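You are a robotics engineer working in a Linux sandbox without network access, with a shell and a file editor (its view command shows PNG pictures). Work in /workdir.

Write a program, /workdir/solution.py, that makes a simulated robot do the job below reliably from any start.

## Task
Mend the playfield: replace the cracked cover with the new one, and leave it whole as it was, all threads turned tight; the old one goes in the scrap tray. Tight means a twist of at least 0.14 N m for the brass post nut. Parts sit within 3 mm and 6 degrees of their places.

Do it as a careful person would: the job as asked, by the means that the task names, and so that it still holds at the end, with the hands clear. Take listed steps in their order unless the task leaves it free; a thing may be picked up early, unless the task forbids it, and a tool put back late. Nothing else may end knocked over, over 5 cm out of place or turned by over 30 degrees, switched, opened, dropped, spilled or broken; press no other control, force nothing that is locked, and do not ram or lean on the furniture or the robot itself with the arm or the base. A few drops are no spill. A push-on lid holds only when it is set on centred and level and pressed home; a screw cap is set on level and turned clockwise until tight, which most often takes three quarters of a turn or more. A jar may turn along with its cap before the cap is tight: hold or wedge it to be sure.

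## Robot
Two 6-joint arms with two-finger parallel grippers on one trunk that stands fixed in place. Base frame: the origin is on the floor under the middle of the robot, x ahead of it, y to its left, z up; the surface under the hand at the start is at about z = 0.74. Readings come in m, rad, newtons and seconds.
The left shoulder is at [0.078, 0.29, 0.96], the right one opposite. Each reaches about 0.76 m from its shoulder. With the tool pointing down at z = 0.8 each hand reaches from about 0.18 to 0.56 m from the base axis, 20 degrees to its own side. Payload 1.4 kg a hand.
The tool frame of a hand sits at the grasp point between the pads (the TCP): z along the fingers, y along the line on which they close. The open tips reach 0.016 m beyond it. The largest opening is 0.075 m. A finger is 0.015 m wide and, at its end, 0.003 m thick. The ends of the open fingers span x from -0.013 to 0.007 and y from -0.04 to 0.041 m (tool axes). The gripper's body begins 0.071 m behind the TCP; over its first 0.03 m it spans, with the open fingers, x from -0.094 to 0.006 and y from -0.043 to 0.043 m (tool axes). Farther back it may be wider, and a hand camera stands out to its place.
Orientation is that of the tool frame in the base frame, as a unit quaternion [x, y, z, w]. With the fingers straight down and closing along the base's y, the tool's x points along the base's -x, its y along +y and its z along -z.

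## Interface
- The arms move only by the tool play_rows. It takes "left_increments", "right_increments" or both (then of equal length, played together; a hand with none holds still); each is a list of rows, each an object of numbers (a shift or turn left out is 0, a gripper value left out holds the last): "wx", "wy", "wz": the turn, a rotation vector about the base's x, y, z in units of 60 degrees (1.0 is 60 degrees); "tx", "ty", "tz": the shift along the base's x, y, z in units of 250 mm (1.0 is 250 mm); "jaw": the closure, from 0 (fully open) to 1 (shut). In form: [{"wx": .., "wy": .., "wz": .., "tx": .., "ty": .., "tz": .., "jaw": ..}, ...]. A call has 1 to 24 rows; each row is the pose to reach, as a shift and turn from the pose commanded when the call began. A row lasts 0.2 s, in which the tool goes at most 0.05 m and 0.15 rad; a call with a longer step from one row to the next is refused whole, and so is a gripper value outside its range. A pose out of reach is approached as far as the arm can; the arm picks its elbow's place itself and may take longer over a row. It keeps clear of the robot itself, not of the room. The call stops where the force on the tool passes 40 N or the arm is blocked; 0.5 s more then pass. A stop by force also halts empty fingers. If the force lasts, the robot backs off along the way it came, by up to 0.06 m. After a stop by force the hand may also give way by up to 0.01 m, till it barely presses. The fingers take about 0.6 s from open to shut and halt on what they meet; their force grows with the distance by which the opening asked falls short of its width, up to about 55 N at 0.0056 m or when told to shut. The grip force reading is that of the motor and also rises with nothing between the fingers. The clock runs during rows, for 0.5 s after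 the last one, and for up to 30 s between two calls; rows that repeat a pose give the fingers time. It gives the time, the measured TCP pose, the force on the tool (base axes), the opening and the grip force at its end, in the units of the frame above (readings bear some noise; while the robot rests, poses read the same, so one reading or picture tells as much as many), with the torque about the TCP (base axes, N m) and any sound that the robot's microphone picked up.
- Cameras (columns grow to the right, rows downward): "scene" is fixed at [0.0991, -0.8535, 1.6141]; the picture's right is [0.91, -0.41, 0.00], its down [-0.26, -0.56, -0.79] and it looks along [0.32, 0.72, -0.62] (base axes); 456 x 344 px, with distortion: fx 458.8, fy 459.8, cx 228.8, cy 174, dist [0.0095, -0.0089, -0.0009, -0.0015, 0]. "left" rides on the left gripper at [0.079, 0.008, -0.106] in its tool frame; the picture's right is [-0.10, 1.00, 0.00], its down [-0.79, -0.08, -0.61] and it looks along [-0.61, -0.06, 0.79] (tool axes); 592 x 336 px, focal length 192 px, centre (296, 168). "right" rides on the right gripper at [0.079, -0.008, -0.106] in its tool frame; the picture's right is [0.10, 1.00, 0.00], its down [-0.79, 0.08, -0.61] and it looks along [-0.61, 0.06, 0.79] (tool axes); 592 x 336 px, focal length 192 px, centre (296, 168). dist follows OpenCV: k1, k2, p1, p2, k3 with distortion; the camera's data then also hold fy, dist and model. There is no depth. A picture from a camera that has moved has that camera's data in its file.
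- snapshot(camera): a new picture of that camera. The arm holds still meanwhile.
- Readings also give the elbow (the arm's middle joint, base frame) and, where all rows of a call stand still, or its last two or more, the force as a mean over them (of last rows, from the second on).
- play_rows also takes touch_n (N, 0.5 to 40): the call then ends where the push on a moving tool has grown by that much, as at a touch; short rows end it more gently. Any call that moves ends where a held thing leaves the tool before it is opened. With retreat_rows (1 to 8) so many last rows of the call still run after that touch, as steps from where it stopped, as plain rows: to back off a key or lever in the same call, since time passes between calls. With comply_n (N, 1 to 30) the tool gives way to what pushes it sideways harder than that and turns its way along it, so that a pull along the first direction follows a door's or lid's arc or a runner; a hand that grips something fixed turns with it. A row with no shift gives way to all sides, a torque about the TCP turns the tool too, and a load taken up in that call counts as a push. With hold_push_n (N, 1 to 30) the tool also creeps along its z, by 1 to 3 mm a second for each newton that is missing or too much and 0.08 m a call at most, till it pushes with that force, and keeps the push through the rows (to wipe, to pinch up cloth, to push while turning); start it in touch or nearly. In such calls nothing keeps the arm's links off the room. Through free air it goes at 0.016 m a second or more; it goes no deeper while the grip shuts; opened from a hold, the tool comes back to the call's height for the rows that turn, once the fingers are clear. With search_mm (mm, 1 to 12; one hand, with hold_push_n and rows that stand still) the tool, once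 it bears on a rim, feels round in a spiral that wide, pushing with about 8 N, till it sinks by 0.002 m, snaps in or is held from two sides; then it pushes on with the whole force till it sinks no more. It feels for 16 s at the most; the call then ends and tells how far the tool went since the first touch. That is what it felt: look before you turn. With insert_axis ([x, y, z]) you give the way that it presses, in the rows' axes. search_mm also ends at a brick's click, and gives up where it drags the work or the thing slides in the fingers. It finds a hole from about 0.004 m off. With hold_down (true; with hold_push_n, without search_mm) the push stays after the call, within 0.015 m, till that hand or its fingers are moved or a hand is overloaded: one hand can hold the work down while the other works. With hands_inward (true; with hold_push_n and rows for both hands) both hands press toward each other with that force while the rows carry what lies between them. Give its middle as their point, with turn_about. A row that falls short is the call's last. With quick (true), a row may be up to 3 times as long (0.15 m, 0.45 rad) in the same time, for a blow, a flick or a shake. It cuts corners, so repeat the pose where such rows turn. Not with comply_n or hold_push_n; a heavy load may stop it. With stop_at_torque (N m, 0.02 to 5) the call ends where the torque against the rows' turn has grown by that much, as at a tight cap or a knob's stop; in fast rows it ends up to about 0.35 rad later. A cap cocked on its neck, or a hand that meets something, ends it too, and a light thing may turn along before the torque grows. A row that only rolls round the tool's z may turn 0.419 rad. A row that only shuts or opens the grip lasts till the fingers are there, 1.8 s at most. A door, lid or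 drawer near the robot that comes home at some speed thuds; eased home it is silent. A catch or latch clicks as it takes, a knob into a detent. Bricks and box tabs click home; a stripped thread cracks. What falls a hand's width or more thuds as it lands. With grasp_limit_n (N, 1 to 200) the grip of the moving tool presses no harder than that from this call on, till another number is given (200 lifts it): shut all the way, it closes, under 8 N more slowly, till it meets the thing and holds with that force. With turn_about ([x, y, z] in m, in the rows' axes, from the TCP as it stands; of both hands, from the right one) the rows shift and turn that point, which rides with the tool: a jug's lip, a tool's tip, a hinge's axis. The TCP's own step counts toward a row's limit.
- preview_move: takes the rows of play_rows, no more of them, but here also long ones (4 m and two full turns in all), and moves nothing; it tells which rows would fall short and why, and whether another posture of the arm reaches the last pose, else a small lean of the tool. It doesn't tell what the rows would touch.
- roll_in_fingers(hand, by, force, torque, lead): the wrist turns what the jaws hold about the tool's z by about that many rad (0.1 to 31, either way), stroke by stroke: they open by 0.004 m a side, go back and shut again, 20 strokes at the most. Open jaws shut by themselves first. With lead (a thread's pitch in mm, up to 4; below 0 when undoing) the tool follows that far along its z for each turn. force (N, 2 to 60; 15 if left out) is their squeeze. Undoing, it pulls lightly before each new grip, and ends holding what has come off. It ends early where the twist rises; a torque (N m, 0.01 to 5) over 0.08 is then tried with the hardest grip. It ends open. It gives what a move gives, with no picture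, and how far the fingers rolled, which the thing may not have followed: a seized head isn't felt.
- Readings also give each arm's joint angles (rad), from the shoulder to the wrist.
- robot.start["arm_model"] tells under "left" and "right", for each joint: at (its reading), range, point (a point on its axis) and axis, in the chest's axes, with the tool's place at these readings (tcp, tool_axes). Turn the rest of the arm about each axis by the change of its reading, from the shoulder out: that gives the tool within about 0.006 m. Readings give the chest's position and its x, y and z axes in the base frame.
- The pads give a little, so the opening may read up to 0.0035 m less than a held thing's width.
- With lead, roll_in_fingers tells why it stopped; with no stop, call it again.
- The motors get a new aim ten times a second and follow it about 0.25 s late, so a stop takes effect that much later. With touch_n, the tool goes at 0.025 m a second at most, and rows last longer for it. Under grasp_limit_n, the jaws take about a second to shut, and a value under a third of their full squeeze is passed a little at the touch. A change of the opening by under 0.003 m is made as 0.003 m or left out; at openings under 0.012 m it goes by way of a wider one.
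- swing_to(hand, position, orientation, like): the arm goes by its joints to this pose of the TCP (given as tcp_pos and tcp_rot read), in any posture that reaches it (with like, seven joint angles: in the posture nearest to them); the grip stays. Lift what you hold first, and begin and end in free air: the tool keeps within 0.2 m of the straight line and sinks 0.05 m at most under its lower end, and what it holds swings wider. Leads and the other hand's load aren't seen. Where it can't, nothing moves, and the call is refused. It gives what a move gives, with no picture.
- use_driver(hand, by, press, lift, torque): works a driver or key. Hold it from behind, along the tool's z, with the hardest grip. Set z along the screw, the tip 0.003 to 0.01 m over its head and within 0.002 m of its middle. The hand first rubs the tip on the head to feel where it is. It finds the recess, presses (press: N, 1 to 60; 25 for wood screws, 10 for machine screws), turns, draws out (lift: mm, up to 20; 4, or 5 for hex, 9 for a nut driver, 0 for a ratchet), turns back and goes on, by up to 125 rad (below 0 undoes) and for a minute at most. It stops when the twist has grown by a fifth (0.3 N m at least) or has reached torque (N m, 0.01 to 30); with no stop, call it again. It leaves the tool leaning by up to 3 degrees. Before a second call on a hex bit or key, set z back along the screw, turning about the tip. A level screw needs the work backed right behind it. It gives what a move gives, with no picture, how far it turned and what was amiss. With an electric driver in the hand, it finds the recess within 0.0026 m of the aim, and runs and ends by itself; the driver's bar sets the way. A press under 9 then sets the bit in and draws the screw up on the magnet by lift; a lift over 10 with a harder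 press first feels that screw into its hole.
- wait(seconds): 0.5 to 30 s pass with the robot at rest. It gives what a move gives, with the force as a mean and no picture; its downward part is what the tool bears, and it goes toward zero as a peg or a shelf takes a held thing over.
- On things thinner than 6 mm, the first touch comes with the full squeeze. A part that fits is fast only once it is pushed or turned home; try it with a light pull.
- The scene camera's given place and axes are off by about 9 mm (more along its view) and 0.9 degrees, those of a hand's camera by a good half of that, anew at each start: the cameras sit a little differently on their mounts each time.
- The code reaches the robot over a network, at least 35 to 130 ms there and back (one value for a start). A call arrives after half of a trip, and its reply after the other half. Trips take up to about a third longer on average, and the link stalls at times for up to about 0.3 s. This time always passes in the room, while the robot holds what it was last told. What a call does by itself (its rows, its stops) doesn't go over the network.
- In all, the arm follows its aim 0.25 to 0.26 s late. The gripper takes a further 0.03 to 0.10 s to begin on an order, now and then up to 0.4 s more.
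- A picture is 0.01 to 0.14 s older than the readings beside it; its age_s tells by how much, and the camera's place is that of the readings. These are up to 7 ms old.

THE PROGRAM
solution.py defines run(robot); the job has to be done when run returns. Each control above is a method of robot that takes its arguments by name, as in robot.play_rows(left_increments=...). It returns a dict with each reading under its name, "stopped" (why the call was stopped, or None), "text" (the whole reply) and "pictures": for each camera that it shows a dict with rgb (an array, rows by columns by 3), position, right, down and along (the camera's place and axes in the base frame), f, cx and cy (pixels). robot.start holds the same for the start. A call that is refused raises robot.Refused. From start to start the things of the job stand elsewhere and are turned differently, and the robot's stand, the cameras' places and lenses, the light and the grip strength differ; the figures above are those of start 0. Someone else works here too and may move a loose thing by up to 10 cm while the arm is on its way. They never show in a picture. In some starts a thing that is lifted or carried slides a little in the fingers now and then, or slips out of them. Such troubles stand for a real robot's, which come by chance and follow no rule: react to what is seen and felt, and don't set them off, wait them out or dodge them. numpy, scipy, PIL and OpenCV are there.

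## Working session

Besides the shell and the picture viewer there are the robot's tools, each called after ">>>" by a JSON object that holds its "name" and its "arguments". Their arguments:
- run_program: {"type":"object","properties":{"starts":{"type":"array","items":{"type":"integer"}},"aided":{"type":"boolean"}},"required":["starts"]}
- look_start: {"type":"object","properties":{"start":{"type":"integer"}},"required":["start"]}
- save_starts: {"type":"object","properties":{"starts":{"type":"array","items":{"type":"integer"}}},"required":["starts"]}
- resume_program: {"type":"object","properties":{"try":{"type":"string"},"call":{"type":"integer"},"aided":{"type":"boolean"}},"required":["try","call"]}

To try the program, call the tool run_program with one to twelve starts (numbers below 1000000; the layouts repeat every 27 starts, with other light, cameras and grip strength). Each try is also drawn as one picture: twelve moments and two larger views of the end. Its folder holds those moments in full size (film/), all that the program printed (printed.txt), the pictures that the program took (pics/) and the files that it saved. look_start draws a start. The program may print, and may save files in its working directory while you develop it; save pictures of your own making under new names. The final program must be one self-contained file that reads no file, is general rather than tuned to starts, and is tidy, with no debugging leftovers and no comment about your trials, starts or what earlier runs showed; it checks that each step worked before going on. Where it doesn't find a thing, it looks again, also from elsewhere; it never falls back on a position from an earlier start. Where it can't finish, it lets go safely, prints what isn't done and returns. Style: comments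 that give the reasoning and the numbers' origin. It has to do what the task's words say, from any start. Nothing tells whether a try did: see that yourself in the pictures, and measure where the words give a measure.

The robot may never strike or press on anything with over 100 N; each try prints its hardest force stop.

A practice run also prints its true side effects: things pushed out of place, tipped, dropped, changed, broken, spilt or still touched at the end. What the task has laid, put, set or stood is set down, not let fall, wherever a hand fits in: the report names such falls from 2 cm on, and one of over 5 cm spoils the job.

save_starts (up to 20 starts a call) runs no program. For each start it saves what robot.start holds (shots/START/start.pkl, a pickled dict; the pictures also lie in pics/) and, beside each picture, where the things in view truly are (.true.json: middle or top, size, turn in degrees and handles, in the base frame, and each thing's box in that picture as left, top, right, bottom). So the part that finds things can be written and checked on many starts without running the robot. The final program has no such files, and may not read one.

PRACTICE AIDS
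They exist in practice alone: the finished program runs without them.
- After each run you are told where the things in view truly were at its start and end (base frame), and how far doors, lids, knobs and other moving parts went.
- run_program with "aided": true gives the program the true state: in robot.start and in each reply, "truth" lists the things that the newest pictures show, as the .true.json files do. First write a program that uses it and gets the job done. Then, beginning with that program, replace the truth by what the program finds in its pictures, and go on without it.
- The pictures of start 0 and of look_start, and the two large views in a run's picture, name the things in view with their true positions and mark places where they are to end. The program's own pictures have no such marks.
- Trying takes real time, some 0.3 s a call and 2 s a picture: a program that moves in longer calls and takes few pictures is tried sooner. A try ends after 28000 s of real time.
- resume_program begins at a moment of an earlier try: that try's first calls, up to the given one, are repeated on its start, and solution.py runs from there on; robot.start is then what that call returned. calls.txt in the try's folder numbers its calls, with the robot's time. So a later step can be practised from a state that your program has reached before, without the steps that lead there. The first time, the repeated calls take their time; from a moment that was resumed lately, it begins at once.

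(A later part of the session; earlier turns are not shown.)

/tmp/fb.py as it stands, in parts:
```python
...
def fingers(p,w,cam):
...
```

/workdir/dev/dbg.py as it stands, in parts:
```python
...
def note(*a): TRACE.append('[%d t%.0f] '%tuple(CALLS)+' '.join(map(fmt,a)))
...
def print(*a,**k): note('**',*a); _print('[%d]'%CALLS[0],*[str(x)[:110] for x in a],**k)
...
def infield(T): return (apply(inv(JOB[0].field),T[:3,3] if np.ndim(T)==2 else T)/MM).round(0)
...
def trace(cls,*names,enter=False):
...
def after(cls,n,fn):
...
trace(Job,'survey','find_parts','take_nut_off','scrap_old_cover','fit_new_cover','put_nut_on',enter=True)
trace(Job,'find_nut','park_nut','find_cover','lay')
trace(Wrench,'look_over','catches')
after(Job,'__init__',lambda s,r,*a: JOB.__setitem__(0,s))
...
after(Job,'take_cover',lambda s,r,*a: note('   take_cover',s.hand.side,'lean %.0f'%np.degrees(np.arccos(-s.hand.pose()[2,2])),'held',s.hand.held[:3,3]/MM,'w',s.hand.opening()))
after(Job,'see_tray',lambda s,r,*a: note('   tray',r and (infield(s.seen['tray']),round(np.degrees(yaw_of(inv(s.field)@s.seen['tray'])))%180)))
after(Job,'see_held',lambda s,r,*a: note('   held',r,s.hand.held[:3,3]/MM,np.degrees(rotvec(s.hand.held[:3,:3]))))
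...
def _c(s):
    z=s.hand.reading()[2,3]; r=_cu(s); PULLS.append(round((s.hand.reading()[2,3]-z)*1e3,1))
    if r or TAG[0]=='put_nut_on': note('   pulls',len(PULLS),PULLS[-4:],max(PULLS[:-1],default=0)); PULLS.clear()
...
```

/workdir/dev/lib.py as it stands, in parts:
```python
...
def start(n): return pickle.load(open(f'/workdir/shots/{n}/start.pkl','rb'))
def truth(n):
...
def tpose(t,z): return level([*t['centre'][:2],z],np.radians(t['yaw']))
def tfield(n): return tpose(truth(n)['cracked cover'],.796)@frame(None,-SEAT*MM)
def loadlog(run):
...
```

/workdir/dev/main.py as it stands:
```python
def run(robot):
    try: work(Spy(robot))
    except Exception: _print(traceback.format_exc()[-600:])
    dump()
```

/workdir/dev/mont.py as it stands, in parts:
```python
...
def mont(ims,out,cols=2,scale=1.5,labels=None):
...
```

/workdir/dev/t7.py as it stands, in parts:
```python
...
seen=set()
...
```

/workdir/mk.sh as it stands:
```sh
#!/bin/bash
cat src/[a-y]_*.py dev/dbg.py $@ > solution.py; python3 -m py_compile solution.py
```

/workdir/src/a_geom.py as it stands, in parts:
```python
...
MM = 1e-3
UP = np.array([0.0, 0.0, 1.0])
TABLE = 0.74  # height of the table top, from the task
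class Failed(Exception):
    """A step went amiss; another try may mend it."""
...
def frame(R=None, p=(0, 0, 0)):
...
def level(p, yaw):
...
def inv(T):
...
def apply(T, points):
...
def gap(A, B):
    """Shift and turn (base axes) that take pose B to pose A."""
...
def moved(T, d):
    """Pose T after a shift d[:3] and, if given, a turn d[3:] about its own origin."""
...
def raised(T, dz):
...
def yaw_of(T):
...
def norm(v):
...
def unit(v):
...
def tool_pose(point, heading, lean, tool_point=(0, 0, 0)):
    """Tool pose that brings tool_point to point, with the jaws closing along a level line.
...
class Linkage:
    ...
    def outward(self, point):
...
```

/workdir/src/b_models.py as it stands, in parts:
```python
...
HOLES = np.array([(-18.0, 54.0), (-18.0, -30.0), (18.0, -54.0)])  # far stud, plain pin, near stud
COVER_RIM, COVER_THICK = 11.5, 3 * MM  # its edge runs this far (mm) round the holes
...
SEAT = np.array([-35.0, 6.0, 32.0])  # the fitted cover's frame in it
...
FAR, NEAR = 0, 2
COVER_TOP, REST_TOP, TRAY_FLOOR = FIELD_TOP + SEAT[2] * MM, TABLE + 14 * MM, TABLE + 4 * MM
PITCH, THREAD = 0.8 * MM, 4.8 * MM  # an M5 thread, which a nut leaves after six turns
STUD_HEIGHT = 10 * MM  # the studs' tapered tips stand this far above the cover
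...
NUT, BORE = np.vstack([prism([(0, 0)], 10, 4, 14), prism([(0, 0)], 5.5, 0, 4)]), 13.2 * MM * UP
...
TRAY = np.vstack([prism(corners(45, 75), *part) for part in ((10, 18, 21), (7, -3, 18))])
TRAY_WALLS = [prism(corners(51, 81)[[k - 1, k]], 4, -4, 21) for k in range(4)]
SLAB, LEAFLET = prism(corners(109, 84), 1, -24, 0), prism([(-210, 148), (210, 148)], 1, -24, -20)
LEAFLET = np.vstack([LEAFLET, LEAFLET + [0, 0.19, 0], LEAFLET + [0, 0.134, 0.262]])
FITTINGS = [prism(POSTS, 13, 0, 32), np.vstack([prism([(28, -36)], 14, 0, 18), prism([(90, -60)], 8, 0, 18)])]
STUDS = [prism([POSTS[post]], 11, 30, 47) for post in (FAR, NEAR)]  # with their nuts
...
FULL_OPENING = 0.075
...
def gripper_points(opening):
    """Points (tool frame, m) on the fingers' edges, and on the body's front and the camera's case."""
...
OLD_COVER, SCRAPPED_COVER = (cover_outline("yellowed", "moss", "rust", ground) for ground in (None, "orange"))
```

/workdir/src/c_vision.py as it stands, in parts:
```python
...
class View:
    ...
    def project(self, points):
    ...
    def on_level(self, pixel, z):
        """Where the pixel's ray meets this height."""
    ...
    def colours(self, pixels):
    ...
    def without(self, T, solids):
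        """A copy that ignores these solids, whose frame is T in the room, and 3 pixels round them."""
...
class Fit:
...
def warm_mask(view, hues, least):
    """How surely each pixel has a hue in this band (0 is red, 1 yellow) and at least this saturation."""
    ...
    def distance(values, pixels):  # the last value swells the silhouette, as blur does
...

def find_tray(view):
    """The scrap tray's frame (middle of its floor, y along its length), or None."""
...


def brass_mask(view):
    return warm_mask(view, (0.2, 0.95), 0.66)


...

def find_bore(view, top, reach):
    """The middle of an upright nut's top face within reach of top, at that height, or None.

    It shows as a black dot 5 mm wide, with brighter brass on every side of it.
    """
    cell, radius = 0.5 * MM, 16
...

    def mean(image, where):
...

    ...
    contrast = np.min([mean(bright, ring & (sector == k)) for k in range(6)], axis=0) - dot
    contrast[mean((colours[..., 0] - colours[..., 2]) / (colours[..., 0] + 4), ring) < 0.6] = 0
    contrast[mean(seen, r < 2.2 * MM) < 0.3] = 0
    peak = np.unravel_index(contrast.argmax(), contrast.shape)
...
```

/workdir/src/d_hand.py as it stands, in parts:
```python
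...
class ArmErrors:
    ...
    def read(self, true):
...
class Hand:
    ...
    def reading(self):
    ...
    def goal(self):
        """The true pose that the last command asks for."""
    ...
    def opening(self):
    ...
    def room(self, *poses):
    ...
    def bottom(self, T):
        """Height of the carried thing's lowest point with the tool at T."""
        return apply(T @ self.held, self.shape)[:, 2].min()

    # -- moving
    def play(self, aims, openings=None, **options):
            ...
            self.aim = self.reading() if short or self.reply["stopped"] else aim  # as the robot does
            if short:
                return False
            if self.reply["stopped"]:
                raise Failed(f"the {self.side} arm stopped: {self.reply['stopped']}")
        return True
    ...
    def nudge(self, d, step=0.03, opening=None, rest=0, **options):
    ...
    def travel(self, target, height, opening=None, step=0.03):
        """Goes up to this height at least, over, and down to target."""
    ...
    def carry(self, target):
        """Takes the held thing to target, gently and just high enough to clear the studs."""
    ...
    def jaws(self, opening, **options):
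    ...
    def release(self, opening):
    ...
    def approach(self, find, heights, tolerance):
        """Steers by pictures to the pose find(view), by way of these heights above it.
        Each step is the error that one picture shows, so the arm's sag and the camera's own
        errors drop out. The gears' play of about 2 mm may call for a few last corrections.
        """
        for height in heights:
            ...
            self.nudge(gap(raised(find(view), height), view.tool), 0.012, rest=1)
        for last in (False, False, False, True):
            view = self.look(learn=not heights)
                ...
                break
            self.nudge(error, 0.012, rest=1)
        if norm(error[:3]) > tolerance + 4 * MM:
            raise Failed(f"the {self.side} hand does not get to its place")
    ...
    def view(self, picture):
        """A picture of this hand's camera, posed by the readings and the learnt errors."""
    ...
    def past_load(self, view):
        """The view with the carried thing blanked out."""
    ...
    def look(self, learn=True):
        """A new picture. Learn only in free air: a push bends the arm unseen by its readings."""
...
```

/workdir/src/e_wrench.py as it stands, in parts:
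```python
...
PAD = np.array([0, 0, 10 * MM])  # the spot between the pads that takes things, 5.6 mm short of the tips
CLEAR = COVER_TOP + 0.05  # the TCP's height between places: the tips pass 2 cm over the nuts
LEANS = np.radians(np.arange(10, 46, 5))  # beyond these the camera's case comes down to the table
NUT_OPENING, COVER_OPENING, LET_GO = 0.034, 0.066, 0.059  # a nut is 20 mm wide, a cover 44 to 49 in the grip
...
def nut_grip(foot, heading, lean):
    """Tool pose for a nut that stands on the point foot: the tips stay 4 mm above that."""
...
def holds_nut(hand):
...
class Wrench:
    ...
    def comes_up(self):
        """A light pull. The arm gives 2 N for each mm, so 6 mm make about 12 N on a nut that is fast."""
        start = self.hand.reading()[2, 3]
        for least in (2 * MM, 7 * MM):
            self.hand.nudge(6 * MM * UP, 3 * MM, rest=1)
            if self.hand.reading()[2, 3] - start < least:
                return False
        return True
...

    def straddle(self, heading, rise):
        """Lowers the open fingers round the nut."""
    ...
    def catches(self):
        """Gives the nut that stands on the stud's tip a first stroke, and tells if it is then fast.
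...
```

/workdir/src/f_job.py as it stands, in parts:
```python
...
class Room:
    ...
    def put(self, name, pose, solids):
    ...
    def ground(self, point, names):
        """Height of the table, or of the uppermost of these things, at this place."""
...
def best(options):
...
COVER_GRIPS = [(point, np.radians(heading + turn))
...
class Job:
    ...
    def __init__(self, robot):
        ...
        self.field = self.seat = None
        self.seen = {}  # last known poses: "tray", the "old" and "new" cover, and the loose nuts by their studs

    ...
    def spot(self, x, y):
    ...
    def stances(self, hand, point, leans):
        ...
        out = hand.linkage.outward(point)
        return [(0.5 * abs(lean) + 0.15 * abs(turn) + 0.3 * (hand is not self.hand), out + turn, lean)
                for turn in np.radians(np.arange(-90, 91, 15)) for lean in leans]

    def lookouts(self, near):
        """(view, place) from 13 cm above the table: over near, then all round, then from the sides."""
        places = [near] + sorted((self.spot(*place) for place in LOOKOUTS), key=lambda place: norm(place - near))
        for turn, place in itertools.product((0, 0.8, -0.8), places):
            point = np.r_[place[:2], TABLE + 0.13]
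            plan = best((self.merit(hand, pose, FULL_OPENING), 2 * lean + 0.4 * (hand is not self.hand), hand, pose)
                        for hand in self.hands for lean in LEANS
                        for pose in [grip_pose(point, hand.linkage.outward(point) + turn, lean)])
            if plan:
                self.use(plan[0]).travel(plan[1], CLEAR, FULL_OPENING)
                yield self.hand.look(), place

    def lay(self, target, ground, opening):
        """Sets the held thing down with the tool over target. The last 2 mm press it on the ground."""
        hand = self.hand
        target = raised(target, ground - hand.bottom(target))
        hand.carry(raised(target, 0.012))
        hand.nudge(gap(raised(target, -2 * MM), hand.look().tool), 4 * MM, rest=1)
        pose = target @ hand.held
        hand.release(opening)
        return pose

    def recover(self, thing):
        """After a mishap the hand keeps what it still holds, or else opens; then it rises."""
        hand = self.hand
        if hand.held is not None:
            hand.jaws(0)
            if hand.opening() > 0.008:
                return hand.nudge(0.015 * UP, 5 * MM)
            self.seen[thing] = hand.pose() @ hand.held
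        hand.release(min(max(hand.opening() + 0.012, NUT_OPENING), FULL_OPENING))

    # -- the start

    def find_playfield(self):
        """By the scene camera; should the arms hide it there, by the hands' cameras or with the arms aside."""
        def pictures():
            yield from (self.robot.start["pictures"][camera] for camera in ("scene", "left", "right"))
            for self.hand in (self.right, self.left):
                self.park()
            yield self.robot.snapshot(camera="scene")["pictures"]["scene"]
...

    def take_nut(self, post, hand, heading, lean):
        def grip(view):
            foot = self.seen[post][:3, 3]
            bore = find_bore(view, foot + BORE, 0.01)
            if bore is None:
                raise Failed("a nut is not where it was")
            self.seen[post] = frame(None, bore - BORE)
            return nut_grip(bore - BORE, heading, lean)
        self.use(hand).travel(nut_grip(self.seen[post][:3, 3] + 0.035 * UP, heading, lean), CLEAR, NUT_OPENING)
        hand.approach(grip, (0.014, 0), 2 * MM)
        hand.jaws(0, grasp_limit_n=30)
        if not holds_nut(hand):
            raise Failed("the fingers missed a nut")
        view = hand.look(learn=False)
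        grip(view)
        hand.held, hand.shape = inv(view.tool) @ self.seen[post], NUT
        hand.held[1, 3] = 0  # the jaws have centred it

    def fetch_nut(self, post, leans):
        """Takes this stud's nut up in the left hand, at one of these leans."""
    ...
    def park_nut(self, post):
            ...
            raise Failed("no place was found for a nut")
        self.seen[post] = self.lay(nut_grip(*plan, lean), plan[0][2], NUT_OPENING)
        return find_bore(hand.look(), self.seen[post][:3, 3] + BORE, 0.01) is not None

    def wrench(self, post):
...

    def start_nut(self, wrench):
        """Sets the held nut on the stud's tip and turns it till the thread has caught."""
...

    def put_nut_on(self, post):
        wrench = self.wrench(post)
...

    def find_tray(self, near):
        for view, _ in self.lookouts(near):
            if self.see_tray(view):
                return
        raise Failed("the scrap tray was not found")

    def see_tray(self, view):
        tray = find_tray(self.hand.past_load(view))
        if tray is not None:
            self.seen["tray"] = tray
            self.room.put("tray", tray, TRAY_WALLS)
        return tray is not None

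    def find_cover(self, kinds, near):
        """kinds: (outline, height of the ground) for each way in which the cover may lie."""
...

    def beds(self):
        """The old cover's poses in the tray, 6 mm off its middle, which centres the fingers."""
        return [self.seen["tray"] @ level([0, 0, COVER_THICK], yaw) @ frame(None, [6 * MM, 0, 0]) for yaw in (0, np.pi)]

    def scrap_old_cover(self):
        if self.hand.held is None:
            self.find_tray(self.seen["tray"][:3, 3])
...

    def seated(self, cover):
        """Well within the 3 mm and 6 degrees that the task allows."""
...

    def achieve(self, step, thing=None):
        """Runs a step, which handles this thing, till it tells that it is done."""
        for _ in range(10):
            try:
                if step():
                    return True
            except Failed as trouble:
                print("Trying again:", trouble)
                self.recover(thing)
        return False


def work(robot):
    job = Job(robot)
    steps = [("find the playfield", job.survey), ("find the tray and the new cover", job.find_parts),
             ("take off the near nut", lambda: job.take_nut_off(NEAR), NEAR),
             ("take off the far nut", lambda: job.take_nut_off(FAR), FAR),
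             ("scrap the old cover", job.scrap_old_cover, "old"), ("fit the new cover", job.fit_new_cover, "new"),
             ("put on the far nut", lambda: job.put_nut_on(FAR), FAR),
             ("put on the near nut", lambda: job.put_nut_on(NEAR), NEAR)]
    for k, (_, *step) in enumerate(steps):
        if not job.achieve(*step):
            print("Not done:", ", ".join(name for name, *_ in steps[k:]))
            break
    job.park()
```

```bash
cd /workdir; cat > dev/t12.py <<'E'
exec(open('/workdir/dev/lib.py').read())
ims=[]
for a in sys.argv[1:]:
    run,c=a.split(':'); l=[l for l in loadlog(run) if l['call']==int(c)][0]
    t=[t for t in l['truth'] if t['name']=='scrap tray'][0]; T=l['W']@tpose(t,TRAY_FLOOR)
    v=l['view'] if l['held'] is None else l['view'].without(l['tool']@l['held'],[l['shape']]); f=find_tray(v)
    mask=warm_mask(v,(0.08,0.56),0.55)
    im=l['rgb'][...,::-1].copy(); im[v.hidden>0]//=2; im[mask>.9,0]=255
    for P,col in ((T,(0,255,0)),(f,(0,255,255))):
        if P is not None: cv2.polylines(im,[cv2.convexHull(v.project(apply(P,TRAY)).round().astype(np.int32))],True,col,1)
    ims.append(im)
mont(ims,'/workdir/v/a.png',2,1)
E
python3 dev/t12.py 014_start10:145 014_start10:153 014_start7:6 014_start7:118
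```

```text
(no output)
```

View /workdir/v/a.png

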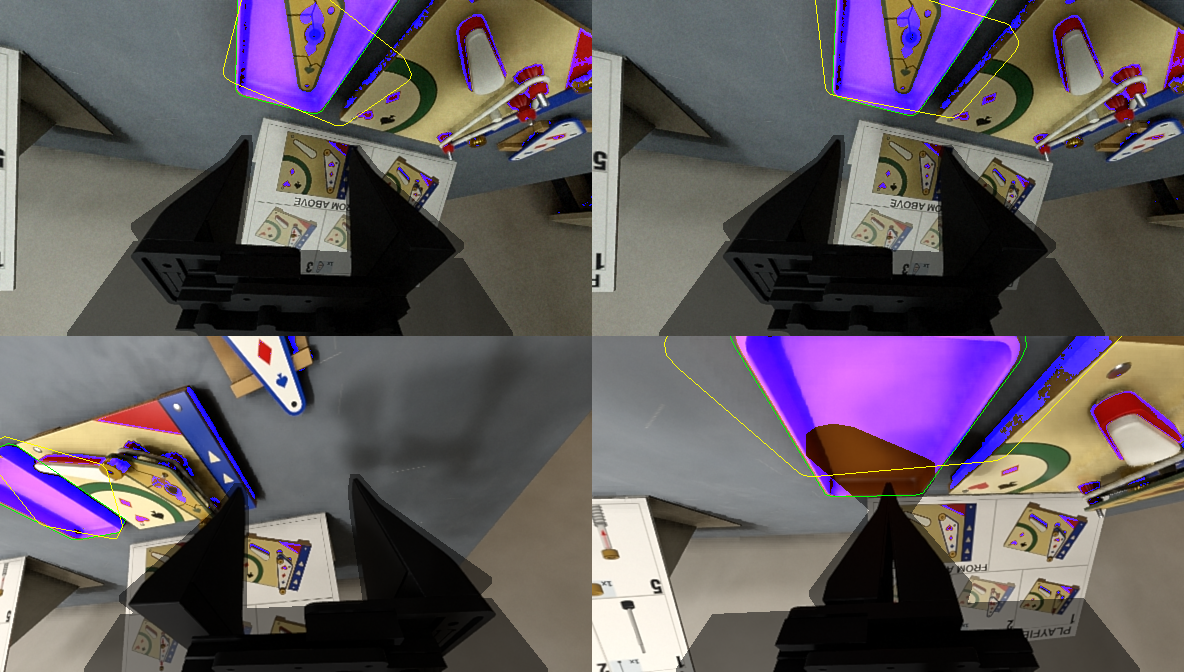

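```bash
cd /workdir; python3 - <<'E'
p='src/c_vision.py'; s=open(p).read()
a=s.index('def find_tray'); b=s.index('def brass_mask')
s=s[:a]+'''def find_tray(view, *guesses):
    """The scrap tray's frame (middle of its floor, y along its length), or None."""
    mask = warm_mask(view, (0.08, 0.56), 0.55)
    patches = cv2.findContours((mask > 0.9).astype(np.uint8), cv2.RETR_EXTERNAL, cv2.CHAIN_APPROX_SIMPLE)[0]
    if not patches:
        return None
    hull = cv2.convexHull(max(patches, key=cv2.contourArea))
    cv2.fillConvexPoly(mask, hull, 1)  # its white label and what lies in it count as tray
    middle = view.on_level((hull.min((0, 1)) + hull.max((0, 1))) / 2, TRAY_FLOOR)
    guesses += tuple(level(middle, yaw) for yaw in np.arange(4) * np.pi / 4)
    freedoms = np.diag([0.02, 0.02, 0, 0, 0, 0.3])[[0, 1, 5]]
    pose, score = max((fit_solid(view, mask, TRAY, guess, freedoms) for guess in guesses), key=lambda fit: fit[1])
    return pose if score > 0.88 else None


'''+s[b:]
open(p,'w').write(s)
E
cat > dev/t11.py <<'E'
# tray fits in all logged looks
exec(open('/workdir/dev/lib.py').read())
_f=fit_solid; S=[]
def fit_solid(*a):
    r=_f(*a); S.append(r[1]); return r
for run in sys.argv[1:]:
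    L=loadlog(run); out=[]
    for l in L:
        ts=[t for t in l['truth'] or [] if t['name']=='scrap tray']
        if not ts or l['tag'] not in('scrap_old_cover','find_parts'): continue
        T=l['W']@tpose(ts[0],TRAY_FLOOR); v=l['view']
        if l['held'] is not None: v=v.without(l['tool']@l['held'],[l['shape']])
        S.clear(); f=find_tray(v,*([l['seen']['tray']] if 'tray' in l['seen'] else []))
        out.append('%d:%s(%.2f)'%(l['call'],'-' if f is None else ((inv(T)@f)[:2,3]/MM).round().astype(int),max(S,default=0)))
    print(run,*out)
E
python3 dev/t11.py 014_start0 014_start10 014_start7
```

```text
014_start0 3:[-2 -1](0.99) 6:[-1  2](0.98) 118:[-1  0](0.99) 121:[-5  3](0.99) 124:-(0.00) 126:-(0.00) 128:-(0.00) 131:-(0.00) 133:[-1  3](0.92) 135:[-27 -25](0.88) 140:[-1  0](0.98) 142:[-1  0](0.98)
014_start10 3:[-1 -2](0.97) 6:[-3  1](0.99) 123:[-1 -2](0.97) 126:[-3  1](1.00) 129:-(0.00) 131:-(0.00) 133:-(0.00) 136:-(0.00) 138:[-4  2](0.94) 140:[-7 -4](0.91) 145:-(0.71) 147:[-1 -2](0.95) 149:-(0.00) 151:[-3  0](1.00) 153:[-1 -2](0.94)
014_start7 3:[-1  1](0.97) 6:[-37   3](0.94) 103:[-1  0](0.97) 106:[-4  3](1.00) 108:-(0.00) 110:-(0.00) 112:-(0.00) 118:-(0.86) 120:[28 32](0.94) 126:[-1  1](0.98) 128:[-1  1](0.99) 130:[-1  0](0.94) 133:[-2  4](1.00) 135:[-3  2](1.00) 137:[-4  3](1.00) 139:-(0.00) 141:-(0.00) 143:-(0.00) 146:-(0.00) 148:-(0.87) 150:[-4  1](0.96) 156:[0 0](0.98) 158:[0 1](0.97)
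```

```bash
cd /workdir; python3 - <<'E'
exec(open('/workdir/dev/lib.py').read())
_f=fit_solid; S=[]
def fit_solid(v,m,*a):
    r=_f(v,m,*a); S.append((r,m,a[1])); return r
ims=[]
for run,c in (('014_start10',145),('014_start7',148),('014_start7',6),('014_start0',135)):
    l=[l for l in loadlog(run) if l['call']==c][0]
    t=[t for t in l['truth'] if t['name']=='scrap tray'][0]; T=l['W']@tpose(t,TRAY_FLOOR)
    v=l['view'] if l['held'] is None else l['view'].without(l['tool']@l['held'],[l['shape']])
    S.clear(); find_tray(v,T)
    print(c,[(((inv(T)@r[0])[:2,3]/MM).round(),round(np.degrees(yaw_of(inv(T)@r[0]))),round(r[1],2)) for r,m,g in S])
    im=cv2.cvtColor((S[0][1]*200).astype(np.uint8),cv2.COLOR_GRAY2BGR); im[v.hidden>0]=(80,0,0)
    cv2.polylines(im,[cv2.convexHull(v.project(apply(T,TRAY)).round().astype(np.int32))],True,(0,255,0),1); ims.append(im)
mont(ims,'/workdir/v/a.png',2,.7)
E
```

```text
145 [(array([0., 0.]), 0, 0.0), (array([-24.,  27.]), 77, np.float32(0.71)), (array([-24.,  21.]), 124, 0.0), (array([-24.,  21.]), 169, 0.0), (array([-24.,  21.]), -146, 0.0)]
148 [(array([-2.,  4.]), 2, np.float32(0.84)), (array([-3., -8.]), 3, np.float32(0.87)), (array([-3., -5.]), -177, np.float32(0.86)), (array([ -3., -16.]), 168, 0.0), (array([ -3., -16.]), -147, 0.0)]
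6 [(array([-36.,   4.]), -39, np.float32(0.93)), (array([-33., -23.]), 61, np.float32(0.83)), (array([-36.,   4.]), 141, np.float32(0.88)), (array([-37.,   3.]), 142, np.float32(0.94)), (array([-31., -23.]), -120, np.float32(0.82))]
135 [(array([0., 0.]), 0, np.float32(0.86)), (array([-26., -26.]), 86, np.float32(0.87)), (array([-27., -25.]), 85, np.float32(0.88)), (array([ -0., -51.]), 168, 0.0), (array([ -0., -51.]), -147, 0.0)]
```

View /workdir/v/a.png

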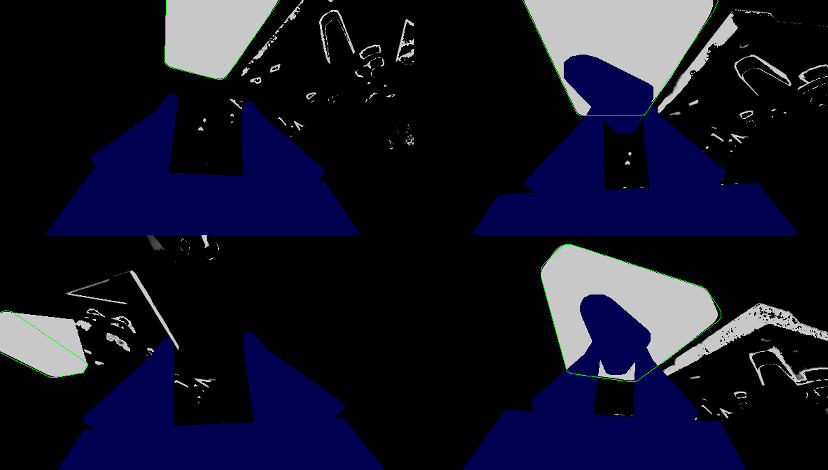

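```bash
cd /workdir; python3 - <<'E'
p='src/c_vision.py'; s=open(p).read()
s=s.replace("""    mask = warm_mask(view, (0.08, 0.56), 0.55)
    patches = cv2.findContours((mask > 0.9).astype(np.uint8), cv2.RETR_EXTERNAL, cv2.CHAIN_APPROX_SIMPLE)[0]
""","""    orange = warm_mask(view, (0.08, 0.54), 0.66) > 0.5
    patches = cv2.findContours(orange.astype(np.uint8), cv2.RETR_EXTERNAL, cv2.CHAIN_APPROX_SIMPLE)[0]
""").replace("""    cv2.fillConvexPoly(mask, hull, 1)  # its white label and what lies in it count as tray
""","""    mask = cv2.fillConvexPoly(np.zeros(orange.shape), hull, 1)  # its white label and what lies in it count as tray
""")
open(p,'w').write(s)
E
python3 dev/t11.py 014_start0 014_start10 014_start7 | sed 's/[0-9]*:-(0.00)//g'; cat dev/t7.py; python3 dev/t7.py 2>&1 | cut -c1-200 | sort -u -k3 | head -30
```

```text
014_start0 3:[-2 -3](1.00) 6:[-1  3](1.00) 118:[-1  0](1.00) 121:[-2  3](1.00)     133:[-1  3](1.00) 135:[3 1](1.00) 140:[-2  0](1.00) 142:[-2  0](1.00)
014_start10 3:[-1 -1](1.00) 6:[0 1](1.00) 123:[-1 -2](1.00) 126:[-3  2](1.00)     138:[-2  1](1.00) 140:[-5 -3](0.92)  147:[-1 -2](1.00)  151:[-3  0](1.00) 153:[-1 -2](1.00)
014_start7 3:[-1  1](1.00) 6:[-37   4](0.98) 103:[-1  0](1.00) 106:[-3  4](1.00)    118:[-1  4](1.00) 120:[28 32](1.00) 126:[-1  1](1.00) 128:[-1  1](1.00) 130:[-1  0](1.00) 133:[-2  4](1.00) 135:[0 2](1.00) 137:[-4  4](1.00)     148:[-1  7](1.00) 150:[-4  1](0.97) 156:[-1  1](1.00) 158:[-1  0](1.00)
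exec(open('/workdir/dev/lib.py').read())
import time
class R: pass
seen=set()
for n in range(27):
    r=R(); r.start=start(n); j=Job(r); t=truth(n)
    j.field=F=tfield(n); j.seat=F@frame(None,SEAT*MM); j.room.put("slab",F,[SLAB]); j.room.put("fittings",F,FITTINGS+STUDS+[LEAFLET])
    j.tray=j.seen["tray"]=tpose(t["scrap tray"],TRAY_FLOOR); j.room.put('tray',j.tray,TRAY_WALLS); new=tpose(t['new cover'],REST_TOP+.003); j.room.put('rest',new,RAILS)
    def plan(cover,places):
        o=[]
        for hand,(k,(point,heading)),lean in itertools.product(j.hands,enumerate(COVER_GRIPS),LEANS):
            g=cover_grip(point,heading,lean); m=j.merit(hand,cover@g,COVER_OPENING)
            if m>0: m=min(m,max(j.merit(hand,p@g,LET_GO) for p in places))
            o.append((m,lean,hand.side[0],k,round(np.degrees(lean)),round(float(m),2)))
        return best(o)
    t0=time.time(); s=[n,'new',plan(new,[j.seat])]
    key=tuple(F[:2,3].round(2))
    if key not in seen:
        seen.add(key); s+=[j.seat[:2,3]*1e3,'old',plan(j.seat,j.beds())]
        for post in (NEAR,FAR):
            w=j.wrench(post); o=[]
            for k,pl in enumerate(PARKING):
                foot=j.spot(*pl)
                for c,h,l in j.stances(j.left,foot,[w.lean]):
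                    m=j.merit(j.left,nut_grip(foot,h,l),NUT_OPENING); o.append((m,c+8*norm(foot-w.foot),k,round(np.degrees(h)),round(float(m),2)))
            s+=[np.degrees([w.lean,w.left-w.right]),best(o)]
    print(*s,'%.1fs'%(time.time()-t0))
2 new ('l', 0, 10, 0.57) 0.1s
24 new ('l', 0, 10, 0.57) [423. 197.] old ('l', 0, 15, 1.0) [ 10. 200.] (1, -16, 1.0) [ 10. 200.] (0, -5, 0.78) 0.5s
6 new ('l', 0, 10, 0.57) [459.  20.] old ('r', 0, 15, 1.0) [ 10. 200.] (1, -24, 1.0) [ 15. 140.] (0, -72, 1.0) 0.5s
1 new ('l', 0, 10, 0.57) [459.  91.] old ('r', 0, 25, 0.89) [ 10. 200.] (1, -30, 1.0) [ 10. 200.] (0, -3, 0.84) 0.5s
7 new ('l', 0, 10, 0.57) [459. 162.] old ('l', 0, 40, 0.54) [ 10. 200.] (1, -20, 1.0) [ 10. 200.] (0, 6, 0.71) 0.5s
0 new ('l', 0, 10, 0.57) [494.  56.] old ('r', 0, 25, 0.89) [ 10. 200.] (1, -32, 1.0) [ 20. 120.] (0, -6, 0.93) 0.5s
3 new ('l', 0, 10, 0.57) [494. 197.] old ('l', 0, 35, 0.63) [ 10. 200.] (1, -13, 1.0) [ 10. 200.] (0, -4, 0.81) 0.5s
10 new ('l', 0, 10, 0.57) [529. 162.] old ('r', 2, 45, 0.03) [ 10. 200.] (1, -17, 1.0) [ 30. 140.] (0, -8, 1.0) 0.4s
16 new ('l', 0, 20, 0.59) 0.1s
13 new ('l', 0, 20, 0.59) [494. -15.] old ('r', 0, 15, 1.0) [ 20. 140.] (1, -40, 1.0) [ 30. 100.] (0, -28, 1.0) 0.4s
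```

```bash
cd /workdir; python3 - <<'E'
def sub(p,*pairs):
    s=open(p).read()
    for a,b in pairs:
        assert s.count(a)==1,(p,a,s.count(a))
        s=s.replace(a,b)
    open(p,'w').write(s)
open('dev/sub.py','w').write('''def sub(p,*pairs):
    p='/workdir/'+p; s=open(p).read()
    for a,b in pairs:
        assert s.count(a)==1,(p,a,s.count(a))
        s=s.replace(a,b)
    open(p,'w').write(s)
def between(p,a,b,new):
    p='/workdir/'+p; s=open(p).read(); i=s.index(a); j=s.index(b,i) if b else len(s)
    open(p,'w').write(s[:i]+new+s[j:])
''')
sub('src/c_vision.py',
('''def find_bore(view, top, reach):
    """The middle of an upright nut's top face within reach of top, at that height, or None.

    It shows as a black dot 5 mm wide, with brighter brass on every side of it.
    """''','''def find_bore(view, top, reach, glare=False):
    """The middle of an upright nut's top face within reach of top, at that height, or None.

    It shows as a black dot 5 mm wide, with brighter brass on every side of it. Glare can
    bleach the brass; that may be allowed for where no hole of the white cover is in reach.
    """'''),
('''    contrast[mean((colours[..., 0] - colours[..., 2]) / (colours[..., 0] + 4), ring) < 0.6] = 0
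''','''    brass = mean((colours[..., 0] - colours[..., 2]) / (colours[..., 0] + 4), ring) > 0.6
    contrast *= brass | glare & (mean(colours[..., 0], ring) > 215)
'''))
sub('src/d_hand.py',
('''        """Height of the carried thing's lowest point with the tool at T."""
        return apply(T @ self.held, self.shape)[:, 2].min()
''','''        """Height of the lowest point of the fingers and what they carry, with the tool at T."""
        return apply(T, np.vstack([apply(self.held, self.shape), gripper_points(self.opening())[0]]))[:, 2].min()

    def lost_load(self):
        """The thinnest thing to be carried is a nut, 14 mm from face to face."""
        return self.held is not None and (self.opening() < 8 * MM or "left the tool" in str(self.reply["stopped"]))
'''),
('''            if short:
                return False
            if self.reply["stopped"]:
''','''            if self.lost_load():
                raise Failed(f"the {self.side} hand lost what it held")
            if short:
                return False
            if self.reply["stopped"] and "touch_n" not in options:
'''),
('''        errors drop out. The gears' play of about 2 mm may call for a few last corrections.
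''','''        errors drop out. The gears' play of about 2 mm may call for a few last corrections;
        a joint that breaks free overshoots, so these go only part of the way.
'''),
('''        for last in (False, False, False, True):''','''        for last in (False, False, False, False, True):'''),
('''            self.nudge(error, 0.012, rest=1)
''','''            self.nudge(0.7 * (error if norm(error[3:]) > 0.015 else error[:3]), 0.012, rest=1)
'''))
sub('src/e_wrench.py',
('''        start = self.hand.reading()[2, 3]
        for least in (2 * MM, 7 * MM):
            self.hand.nudge(6 * MM * UP, 3 * MM, rest=1)
''','''        start = self.hand.reading()[2, 3]
        for least in (2 * MM, 7 * MM):
            pressed = max(0, self.hand.reading()[2, 3] - self.hand.aim[2, 3])
            self.hand.nudge((pressed + 6 * MM) * UP, 3 * MM, rest=1)
'''))
exec(open('dev/sub.py').read())
sub('src/f_job.py',
('''        self.seen = {}  # last known''','''        self.attempt = 0  # counts the tries of a step, so that each can come at it from another side
        self.seen = {}  # last known'''),
('''        return [(0.5 * abs(lean) + 0.15 * abs(turn) + 0.3 * (hand is not self.hand), out + turn, lean)
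''','''        liked = (0, 0.8, -0.8)[self.attempt % 3]
        return [(0.5 * abs(lean) + 0.15 * abs(turn - liked) + 0.3 * (hand is not self.hand), out + turn, lean)
'''))
between('src/f_job.py','    def lookouts(','    # -- the start','''    def lookouts(self, near):
        """(view, place) from 13 cm above the table: at near, then all round, then from the sides.

        The fingers stay 4 cm short of the place, which brings it to the middle of the picture.
        """
        places = [near] + sorted((self.spot(*place) for place in LOOKOUTS), key=lambda place: norm(place - near))
        for turn, place in itertools.product((0, 0.8, -0.8), places):
            empty = self.hand.held is None
            poses = [(hand, lean, tool_pose(np.r_[place[:2], TABLE + 0.13], hand.linkage.outward(place) + turn, lean, [-0.04, 0, 0.01]))
                     for hand in self.hands if empty or hand is self.hand for lean in LEANS]
            plan = best((self.merit(hand, pose, FULL_OPENING), 2 * lean + 0.4 * (hand is not self.hand), hand, pose)
                        for hand, lean, pose in poses)
            if plan:
                self.use(plan[0]).travel(plan[1], CLEAR, FULL_OPENING if empty else None)
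                yield self.hand.look(), place

    def lower(self, target, depth):
        """Brings the held thing over target, and then down till it would reach to this height."""
        hand = self.hand
        target = raised(target, depth - hand.bottom(target))
        hand.carry(raised(target, 0.015))
        hand.nudge(gap(target, hand.look().tool), 4 * MM, rest=1)
        return target @ hand.held

    def recover(self, thing):
        """After a mishap the hand keeps what it still holds, or else opens; then it rises."""
        hand = self.hand
        if hand.held is not None:
            self.seen[thing] = hand.pose() @ hand.held
            if not hand.lost_load():
                return hand.nudge(0.015 * UP, 5 * MM)
        hand.release(min(max(hand.opening() + 0.012, NUT_OPENING), FULL_OPENING))

    def withdraw(self):
        """Lowers whatever is still held till it touches something, lets go, and takes the hand clear."""
        hand = self.hand
        if hand.held is not None:
            hand.nudge((TABLE - hand.bottom(hand.goal())) * UP, 6 * MM, touch_n=10)
            hand.release(min(hand.opening() + 0.015, FULL_OPENING))
        self.park()
        return True

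''')
between('src/f_job.py','    def take_nut(','    def fetch_nut(','''    def take_nut(self, post, hand, heading, lean):
        def grip(view):
            bore = find_bore(view, self.seen[post][:3, 3] + BORE, 0.01, glare=True)
            if bore is None:
                raise Failed("a nut is not where it was")
            self.seen[post] = frame(None, bore - BORE)
            return nut_grip(bore - BORE, heading, lean)
        self.use(hand).travel(nut_grip(self.seen[post][:3, 3] + 0.035 * UP, heading, lean), CLEAR, NUT_OPENING)
        view = hand.approach(grip, (0.014, 0), 2 * MM)
        hand.jaws(0, grasp_limit_n=30)
        if not holds_nut(hand):
            raise Failed("the fingers missed a nut")
        hand.held, hand.shape = inv(view.tool) @ self.seen[post], NUT
        hand.held[1, 3] = 0  # the jaws have centred it

''')
sub('src/f_job.py',
('''        self.seen[post] = self.lay(nut_grip(*plan, lean), plan[0][2], NUT_OPENING)
        return find_bore(hand.look(), self.seen[post][:3, 3] + BORE, 0.01) is not None
''','''        self.seen[post] = raised(self.lower(nut_grip(*plan, lean), plan[0][2] - 2 * MM), 2 * MM)
        hand.release(NUT_OPENING)
        return find_bore(hand.look(), self.seen[post][:3, 3] + BORE, 0.01, glare=True) is not None
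'''))
between('src/f_job.py','    def start_nut(','    def put_nut_on(','''    def gauge_nut(self, wrench):
        """Rests the held nut on the cover, 28 mm from the stud toward the middle.

        One picture cannot tell how deep the nut sits in the fingers, but with its height known it can.
        """
        hand = self.hand
        foot = wrench.foot + 0.028 * unit(apply(self.seat, np.r_[HOLES.mean(0), 0] * MM) - wrench.foot)
        heading = np.interp(self.attempt % 3, (-0.3, 3), (wrench.left, wrench.right))
        self.lower(moved(wrench.pose(heading, 0), foot - wrench.foot), foot[2] - 4 * MM)
        view = hand.look(learn=False)
        bore = find_bore(view, foot + BORE, 0.01, glare=True)
        if bore is None:
            raise Failed("the nut does not show in the fingers")
        hand.held = inv(view.tool) @ frame(None, bore - BORE)

    def start_nut(self, wrench):
        """Sets the held nut on the stud and turns it till the thread has caught.

        The stud's taper leads it in from 3 mm off; if it misses, it stays up on the tip.
        """
        hand, above = self.hand, STUD_HEIGHT + 5 * MM
        for _ in range(3):
            self.gauge_nut(wrench)
            hand.carry(wrench.pose(wrench.left, above))
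            hand.approach(lambda view: wrench.pose(wrench.left, above), (), 1.2 * MM)
            hand.nudge((THREAD - 3 * MM - above) * UP, 3 * MM, rest=1)
            if wrench.rise_of_held() < (THREAD + STUD_HEIGHT) / 2 and wrench.catches():
                return True
        return False

''')
sub('src/e_wrench.py',('''    def straddle(''','''    def rise_of_held(self):
        return (self.hand.look(learn=False).tool @ self.hand.held)[2, 3] - self.foot[2]

    def straddle('''))
between('src/f_job.py','    def find_tray(','    def find_cover(','''    def find_tray(self, near):
        for view, _ in self.lookouts(near):
            tray = self.tray_in(view)
            if tray is not None:
                self.seen["tray"] = tray
                return self.room.put("tray", tray, TRAY_WALLS)
        raise Failed("the scrap tray was not found")

    def tray_in(self, view):
        return find_tray(self.hand.past_load(view), self.seen.get("tray", level(self.spot(200, 0), yaw_of(self.field))))

''')
between('src/f_job.py','    def beds(','    def scrap_old_cover(','''    def beds(self):
        """The old cover's poses in the tray; 6 mm off its middle sideways centres the fingers."""
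        return [self.seen["tray"] @ level([0, 0, COVER_THICK], yaw) @ frame(None, [6 * MM, along, 0])
                for yaw in (0, np.pi) for along in (0, 7 * MM, -7 * MM)]

''')
between('src/f_job.py','''        hand = self.hand
        for above in (True, False)''','    def seated(','''        hand = self.hand
        plan = best((self.merit(hand, bed @ inv(hand.held), LET_GO), 0, bed @ inv(hand.held)) for bed in self.beds())
        if plan is None:
            raise Failed("the scrap tray cannot be reached")
        hand.carry(raised(plan[0], 0.05))
        view = hand.look()
        cover, tray = plan[0] @ hand.held, self.tray_in(view)
        self.see_held(OLD_COVER, view)
        if tray is None or norm(gap(tray, self.seen["tray"])[:3]) > 0.012:
            self.find_tray(self.seen["tray"][:3, 3])
            return False
        # The tips stay just off the floor, so as not to drag the tray; the cover is let go some 6 mm above it.
        self.seen["old"] = self.lower(moved(plan[0], gap(cover, plan[0] @ hand.held)[:3]), TRAY_FLOOR + 2 * MM)
        hand.release(LET_GO)
        return False

''')
between('src/f_job.py','    def achieve(',None,'''    def achieve(self, step, thing=None):
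        """Runs a step, which handles this thing, till it tells that it is done."""
        troubled = False
        for self.attempt in range(12):
            try:
                if troubled:
                    self.recover(thing)
                troubled = False
                if step():
                    return True
            except Failed as trouble:
                print("Trying again:", trouble)
                troubled = True
        return False


def work(robot):
    job = Job(robot)
    steps = [("find the playfield", job.survey), ("find the tray and the new cover", job.find_parts),
             ("take off the near nut", lambda: job.take_nut_off(NEAR), NEAR),
             ("take off the far nut", lambda: job.take_nut_off(FAR), FAR),
             ("scrap the old cover", job.scrap_old_cover, "old"), ("fit the new cover", job.fit_new_cover, "new"),
             ("put on the far nut", lambda: job.put_nut_on(FAR), FAR),
             ("put on the near nut", lambda: job.put_nut_on(NEAR), NEAR)]
    for k, (_, *step) in enumerate(steps):
        if not job.achieve(*step):
            print("Not done:", ", ".join(name for name, *_ in steps[k:]))
            break
    job.achieve(job.withdraw)


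''')
sub('dev/dbg.py',("trace(Job,'find_nut','park_nut','find_cover','lay')","trace(Job,'find_nut','park_nut','find_cover','lower')"),
("trace(Wrench,'look_over','catches')","trace(Wrench,'look_over','catches','rise_of_held')\nafter(Job,'gauge_nut',lambda s,r,*a: note('   gauge',s.hand.held[:3,3]/MM))"),
("after(Job,'see_tray',lambda s,r,*a: note('   tray',r and (infield(s.seen['tray']),round(np.degrees(yaw_of(inv(s.field)@s.seen['tray'])))%180)))",
 "after(Job,'tray_in',lambda s,r,*a: note('   tray',r is not None and (infield(r),round(np.degrees(yaw_of(inv(s.field)@r)))%180)))"),
("PULLS.append(round((s.hand.reading()[2,3]-z)*1e3,1))","PULLS.append(round(float(s.hand.reading()[2,3]-z)*1e3,1))"))
E
python3 dev/t7.py 2>&1 | cut -c1-200 | grep old; python3 - <<'E'
exec(open('/workdir/dev/lib.py').read())
T=tool_pose([0,0,0],0,.2,[-.04,0,.01]); print(T[:3,3]*1e3)
L=loadlog('014_start7')
for l in L:
    if l['call'] in (324,336,348):
        f=apply(l['field'],[.001,-.069,0]); b=find_bore(l['view'],f+BORE,.01,True); print(l['call'],b is not None and apply(inv(l['field']),b)/MM,[apply(inv(l['field']),n[0])/MM for n in l['nuts']][:2])
E
```

```text
0 new ('l', 0, 10, 0.57) [494.  56.] old ('r', 0, 25, 0.89) [ 10. 200.] (1, -32, 1.0) [ 20. 120.] (0, -6, 0.93) 0.5s
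1 new ('l', 0, 10, 0.57) [459.  91.] old ('r', 0, 25, 0.89) [ 10. 200.] (1, -30, 1.0) [ 10. 200.] (0, -3, 0.84) 0.6s
3 new ('l', 0, 10, 0.57) [494. 197.] old ('l', 0, 35, 0.71) [ 10. 200.] (1, -13, 1.0) [ 10. 200.] (0, -4, 0.81) 0.5s
6 new ('l', 0, 10, 0.57) [459.  20.] old ('r', 0, 15, 1.0) [ 10. 200.] (1, -24, 1.0) [ 15. 140.] (0, -72, 1.0) 0.6s
7 new ('l', 0, 10, 0.57) [459. 162.] old ('l', 0, 35, 0.53) [ 10. 200.] (1, -20, 1.0) [ 10. 200.] (0, 6, 0.71) 0.6s
10 new ('l', 0, 10, 0.57) [529. 162.] old ('r', 2, 45, 0.03) [ 10. 200.] (1, -17, 1.0) [ 30. 140.] (0, -8, 1.0) 0.5s
13 new ('l', 0, 20, 0.59) [494. -15.] old ('r', 0, 15, 1.0) [ 20. 140.] (1, -40, 1.0) [ 30. 100.] (0, -28, 1.0) 0.5s
24 new ('l', 0, 10, 0.57) [423. 197.] old ('l', 0, 15, 1.0) [ 10. 200.] (1, -16, 1.0) [ 10. 200.] (0, -5, 0.78) 0.6s
[-41.2   0.    1.9]
324 [  3.7 -69.6  13.2] [array([-52.2,  59.8,  39. ]), array([  3.1, -69.6,   8. ])]
336 [  3.6 -69.6  13.2] [array([-52.2,  59.8,  39. ]), array([  3.1, -69.6,   8. ])]
348 [  3.6 -69.6  13.2] [array([-52.2,  59.8,  39. ]), array([  3.1, -69.6,   8. ])]
```

```bash
cd /workdir; python3 - <<'E'
exec(open('/workdir/dev/lib.py').read())
class R: pass
n=10; r=R(); r.start=start(n); j=Job(r); t=truth(n)
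j.field=F=tfield(n); j.seat=F@frame(None,SEAT*MM); j.room.put("slab",F,[SLAB]); j.room.put("fittings",F,FITTINGS+STUDS+[LEAFLET])
j.seen["tray"]=tpose(t["scrap tray"],TRAY_FLOOR); j.room.put('tray',j.seen["tray"],TRAY_WALLS)
def terms(hand,g,o):
    f,b=(apply(g,p) for p in gripper_points(o)); f[:,2]=np.maximum(f[:,2],j.room.ground(apply(g,PAD),['slab'])+.01)
    return '(room %.2f fing %.0f body %.0f tab %.0f)'%(hand.room(g,raised(g,.035)),j.room.distance(f)*1e3,j.room.distance(b)*1e3,(b[:,2].min()-TABLE)*1e3)
for hand in j.hands:
  for k in (0,2):
    for lean in np.radians([30,35,40,45,50]):
        g=cover_grip(*COVER_GRIPS[k],lean); b=max(j.beds(),key=lambda b:j.merit(hand,b@g,LET_GO))
        print(hand.side,k,round(np.degrees(lean)),terms(hand,j.seat@g,COVER_OPENING),terms(hand,b@g,LET_GO))
E
```

```text
left 0 30 (room 1.01 fing 9 body 44 tab 99) (room -0.66 fing 7 body 39 tab 50)
left 0 35 (room 1.12 fing 10 body 48 tab 88) (room -0.58 fing 7 body 34 tab 39)
left 0 40 (room 1.08 fing 10 body 45 tab 76) (room -0.49 fing 5 body 37 tab 27)
left 0 45 (room 1.01 fing 10 body 40 tab 64) (room -0.42 fing 4 body 37 tab 15)
left 0 50 (room 0.95 fing 10 body 34 tab 52) (room -0.34 fing 2 body 31 tab 3)
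left 2 30 (room 0.96 fing 7 body 53 tab 99) (room -0.68 fing 5 body 41 tab 50)
left 2 35 (room 1.07 fing 7 body 49 tab 88) (room -0.62 fing 4 body 45 tab 39)
left 2 40 (room 1.00 fing 7 body 45 tab 76) (room -0.57 fing 2 body 42 tab 27)
left 2 45 (room 0.92 fing 7 body 40 tab 64) (room -0.51 fing 1 body 37 tab 15)
left 2 50 (room 0.85 fing 7 body 34 tab 52) (room -0.47 fing -0 body 31 tab 3)
right 0 30 (room -0.74 fing 9 body 44 tab 99) (room 0.75 fing 7 body 39 tab 50)
right 0 35 (room -0.58 fing 10 body 48 tab 88) (room 0.91 fing 7 body 34 tab 39)
right 0 40 (room -0.42 fing 10 body 45 tab 76) (room 1.00 fing 5 body 30 tab 27)
right 0 45 (room -0.06 fing 10 body 40 tab 64) (room 1.12 fing 4 body 33 tab 15)
right 0 50 (room 0.28 fing 10 body 34 tab 52) (room 1.17 fing 2 body 31 tab 3)
right 2 30 (room -0.58 fing 7 body 53 tab 99) (room 0.83 fing 5 body 39 tab 50)
right 2 35 (room -0.41 fing 7 body 49 tab 88) (room 0.98 fing 4 body 38 tab 39)
right 2 40 (room 0.01 fing 7 body 45 tab 76) (room 1.11 fing 2 body 42 tab 27)
right 2 45 (room 0.33 fing 7 body 40 tab 64) (room 1.22 fing 1 body 37 tab 15)
right 2 50 (room 0.54 fing 7 body 34 tab 52) (room 1.11 fing -0 body 31 tab 3)
```

```bash
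cd /workdir; python3 - <<'E'
exec(open('dev/sub.py').read())
sub('src/f_job.py',('''        """The old cover's poses in the tray; 6 mm off its middle sideways centres the fingers."""
        return [self.seen["tray"] @ level([0, 0, COVER_THICK], yaw) @ frame(None, [6 * MM, along, 0])''',
'''        """The old cover's poses as it is let go in the tray; 6 mm off the middle sideways centres the fingers."""
        return [self.seen["tray"] @ level([0, 0, COVER_THICK + 6 * MM], yaw) @ frame(None, [6 * MM, along, 0])'''))
E
python3 dev/t7.py 2>&1 | cut -c1-200 | grep old | cut -c1-70; ./mk.sh dev/main.py
```

```text
0 new ('l', 0, 10, 0.57) [494.  56.] old ('r', 0, 25, 1.0) [ 10. 200.]
1 new ('l', 0, 10, 0.57) [459.  91.] old ('r', 0, 25, 1.0) [ 10. 200.]
3 new ('l', 0, 10, 0.57) [494. 197.] old ('l', 0, 35, 0.93) [ 10. 200.
6 new ('l', 0, 10, 0.57) [459.  20.] old ('r', 0, 15, 1.0) [ 10. 200.]
7 new ('l', 0, 10, 0.57) [459. 162.] old ('l', 0, 40, 0.9) [ 10. 200.]
10 new ('l', 0, 10, 0.57) [529. 162.] old ('r', 2, 45, 0.31) [ 10. 200
13 new ('l', 0, 20, 0.59) [494. -15.] old ('r', 0, 15, 1.0) [ 20. 140.
24 new ('l', 0, 10, 0.57) [423. 197.] old ('l', 0, 15, 1.0) [ 10. 200.
```

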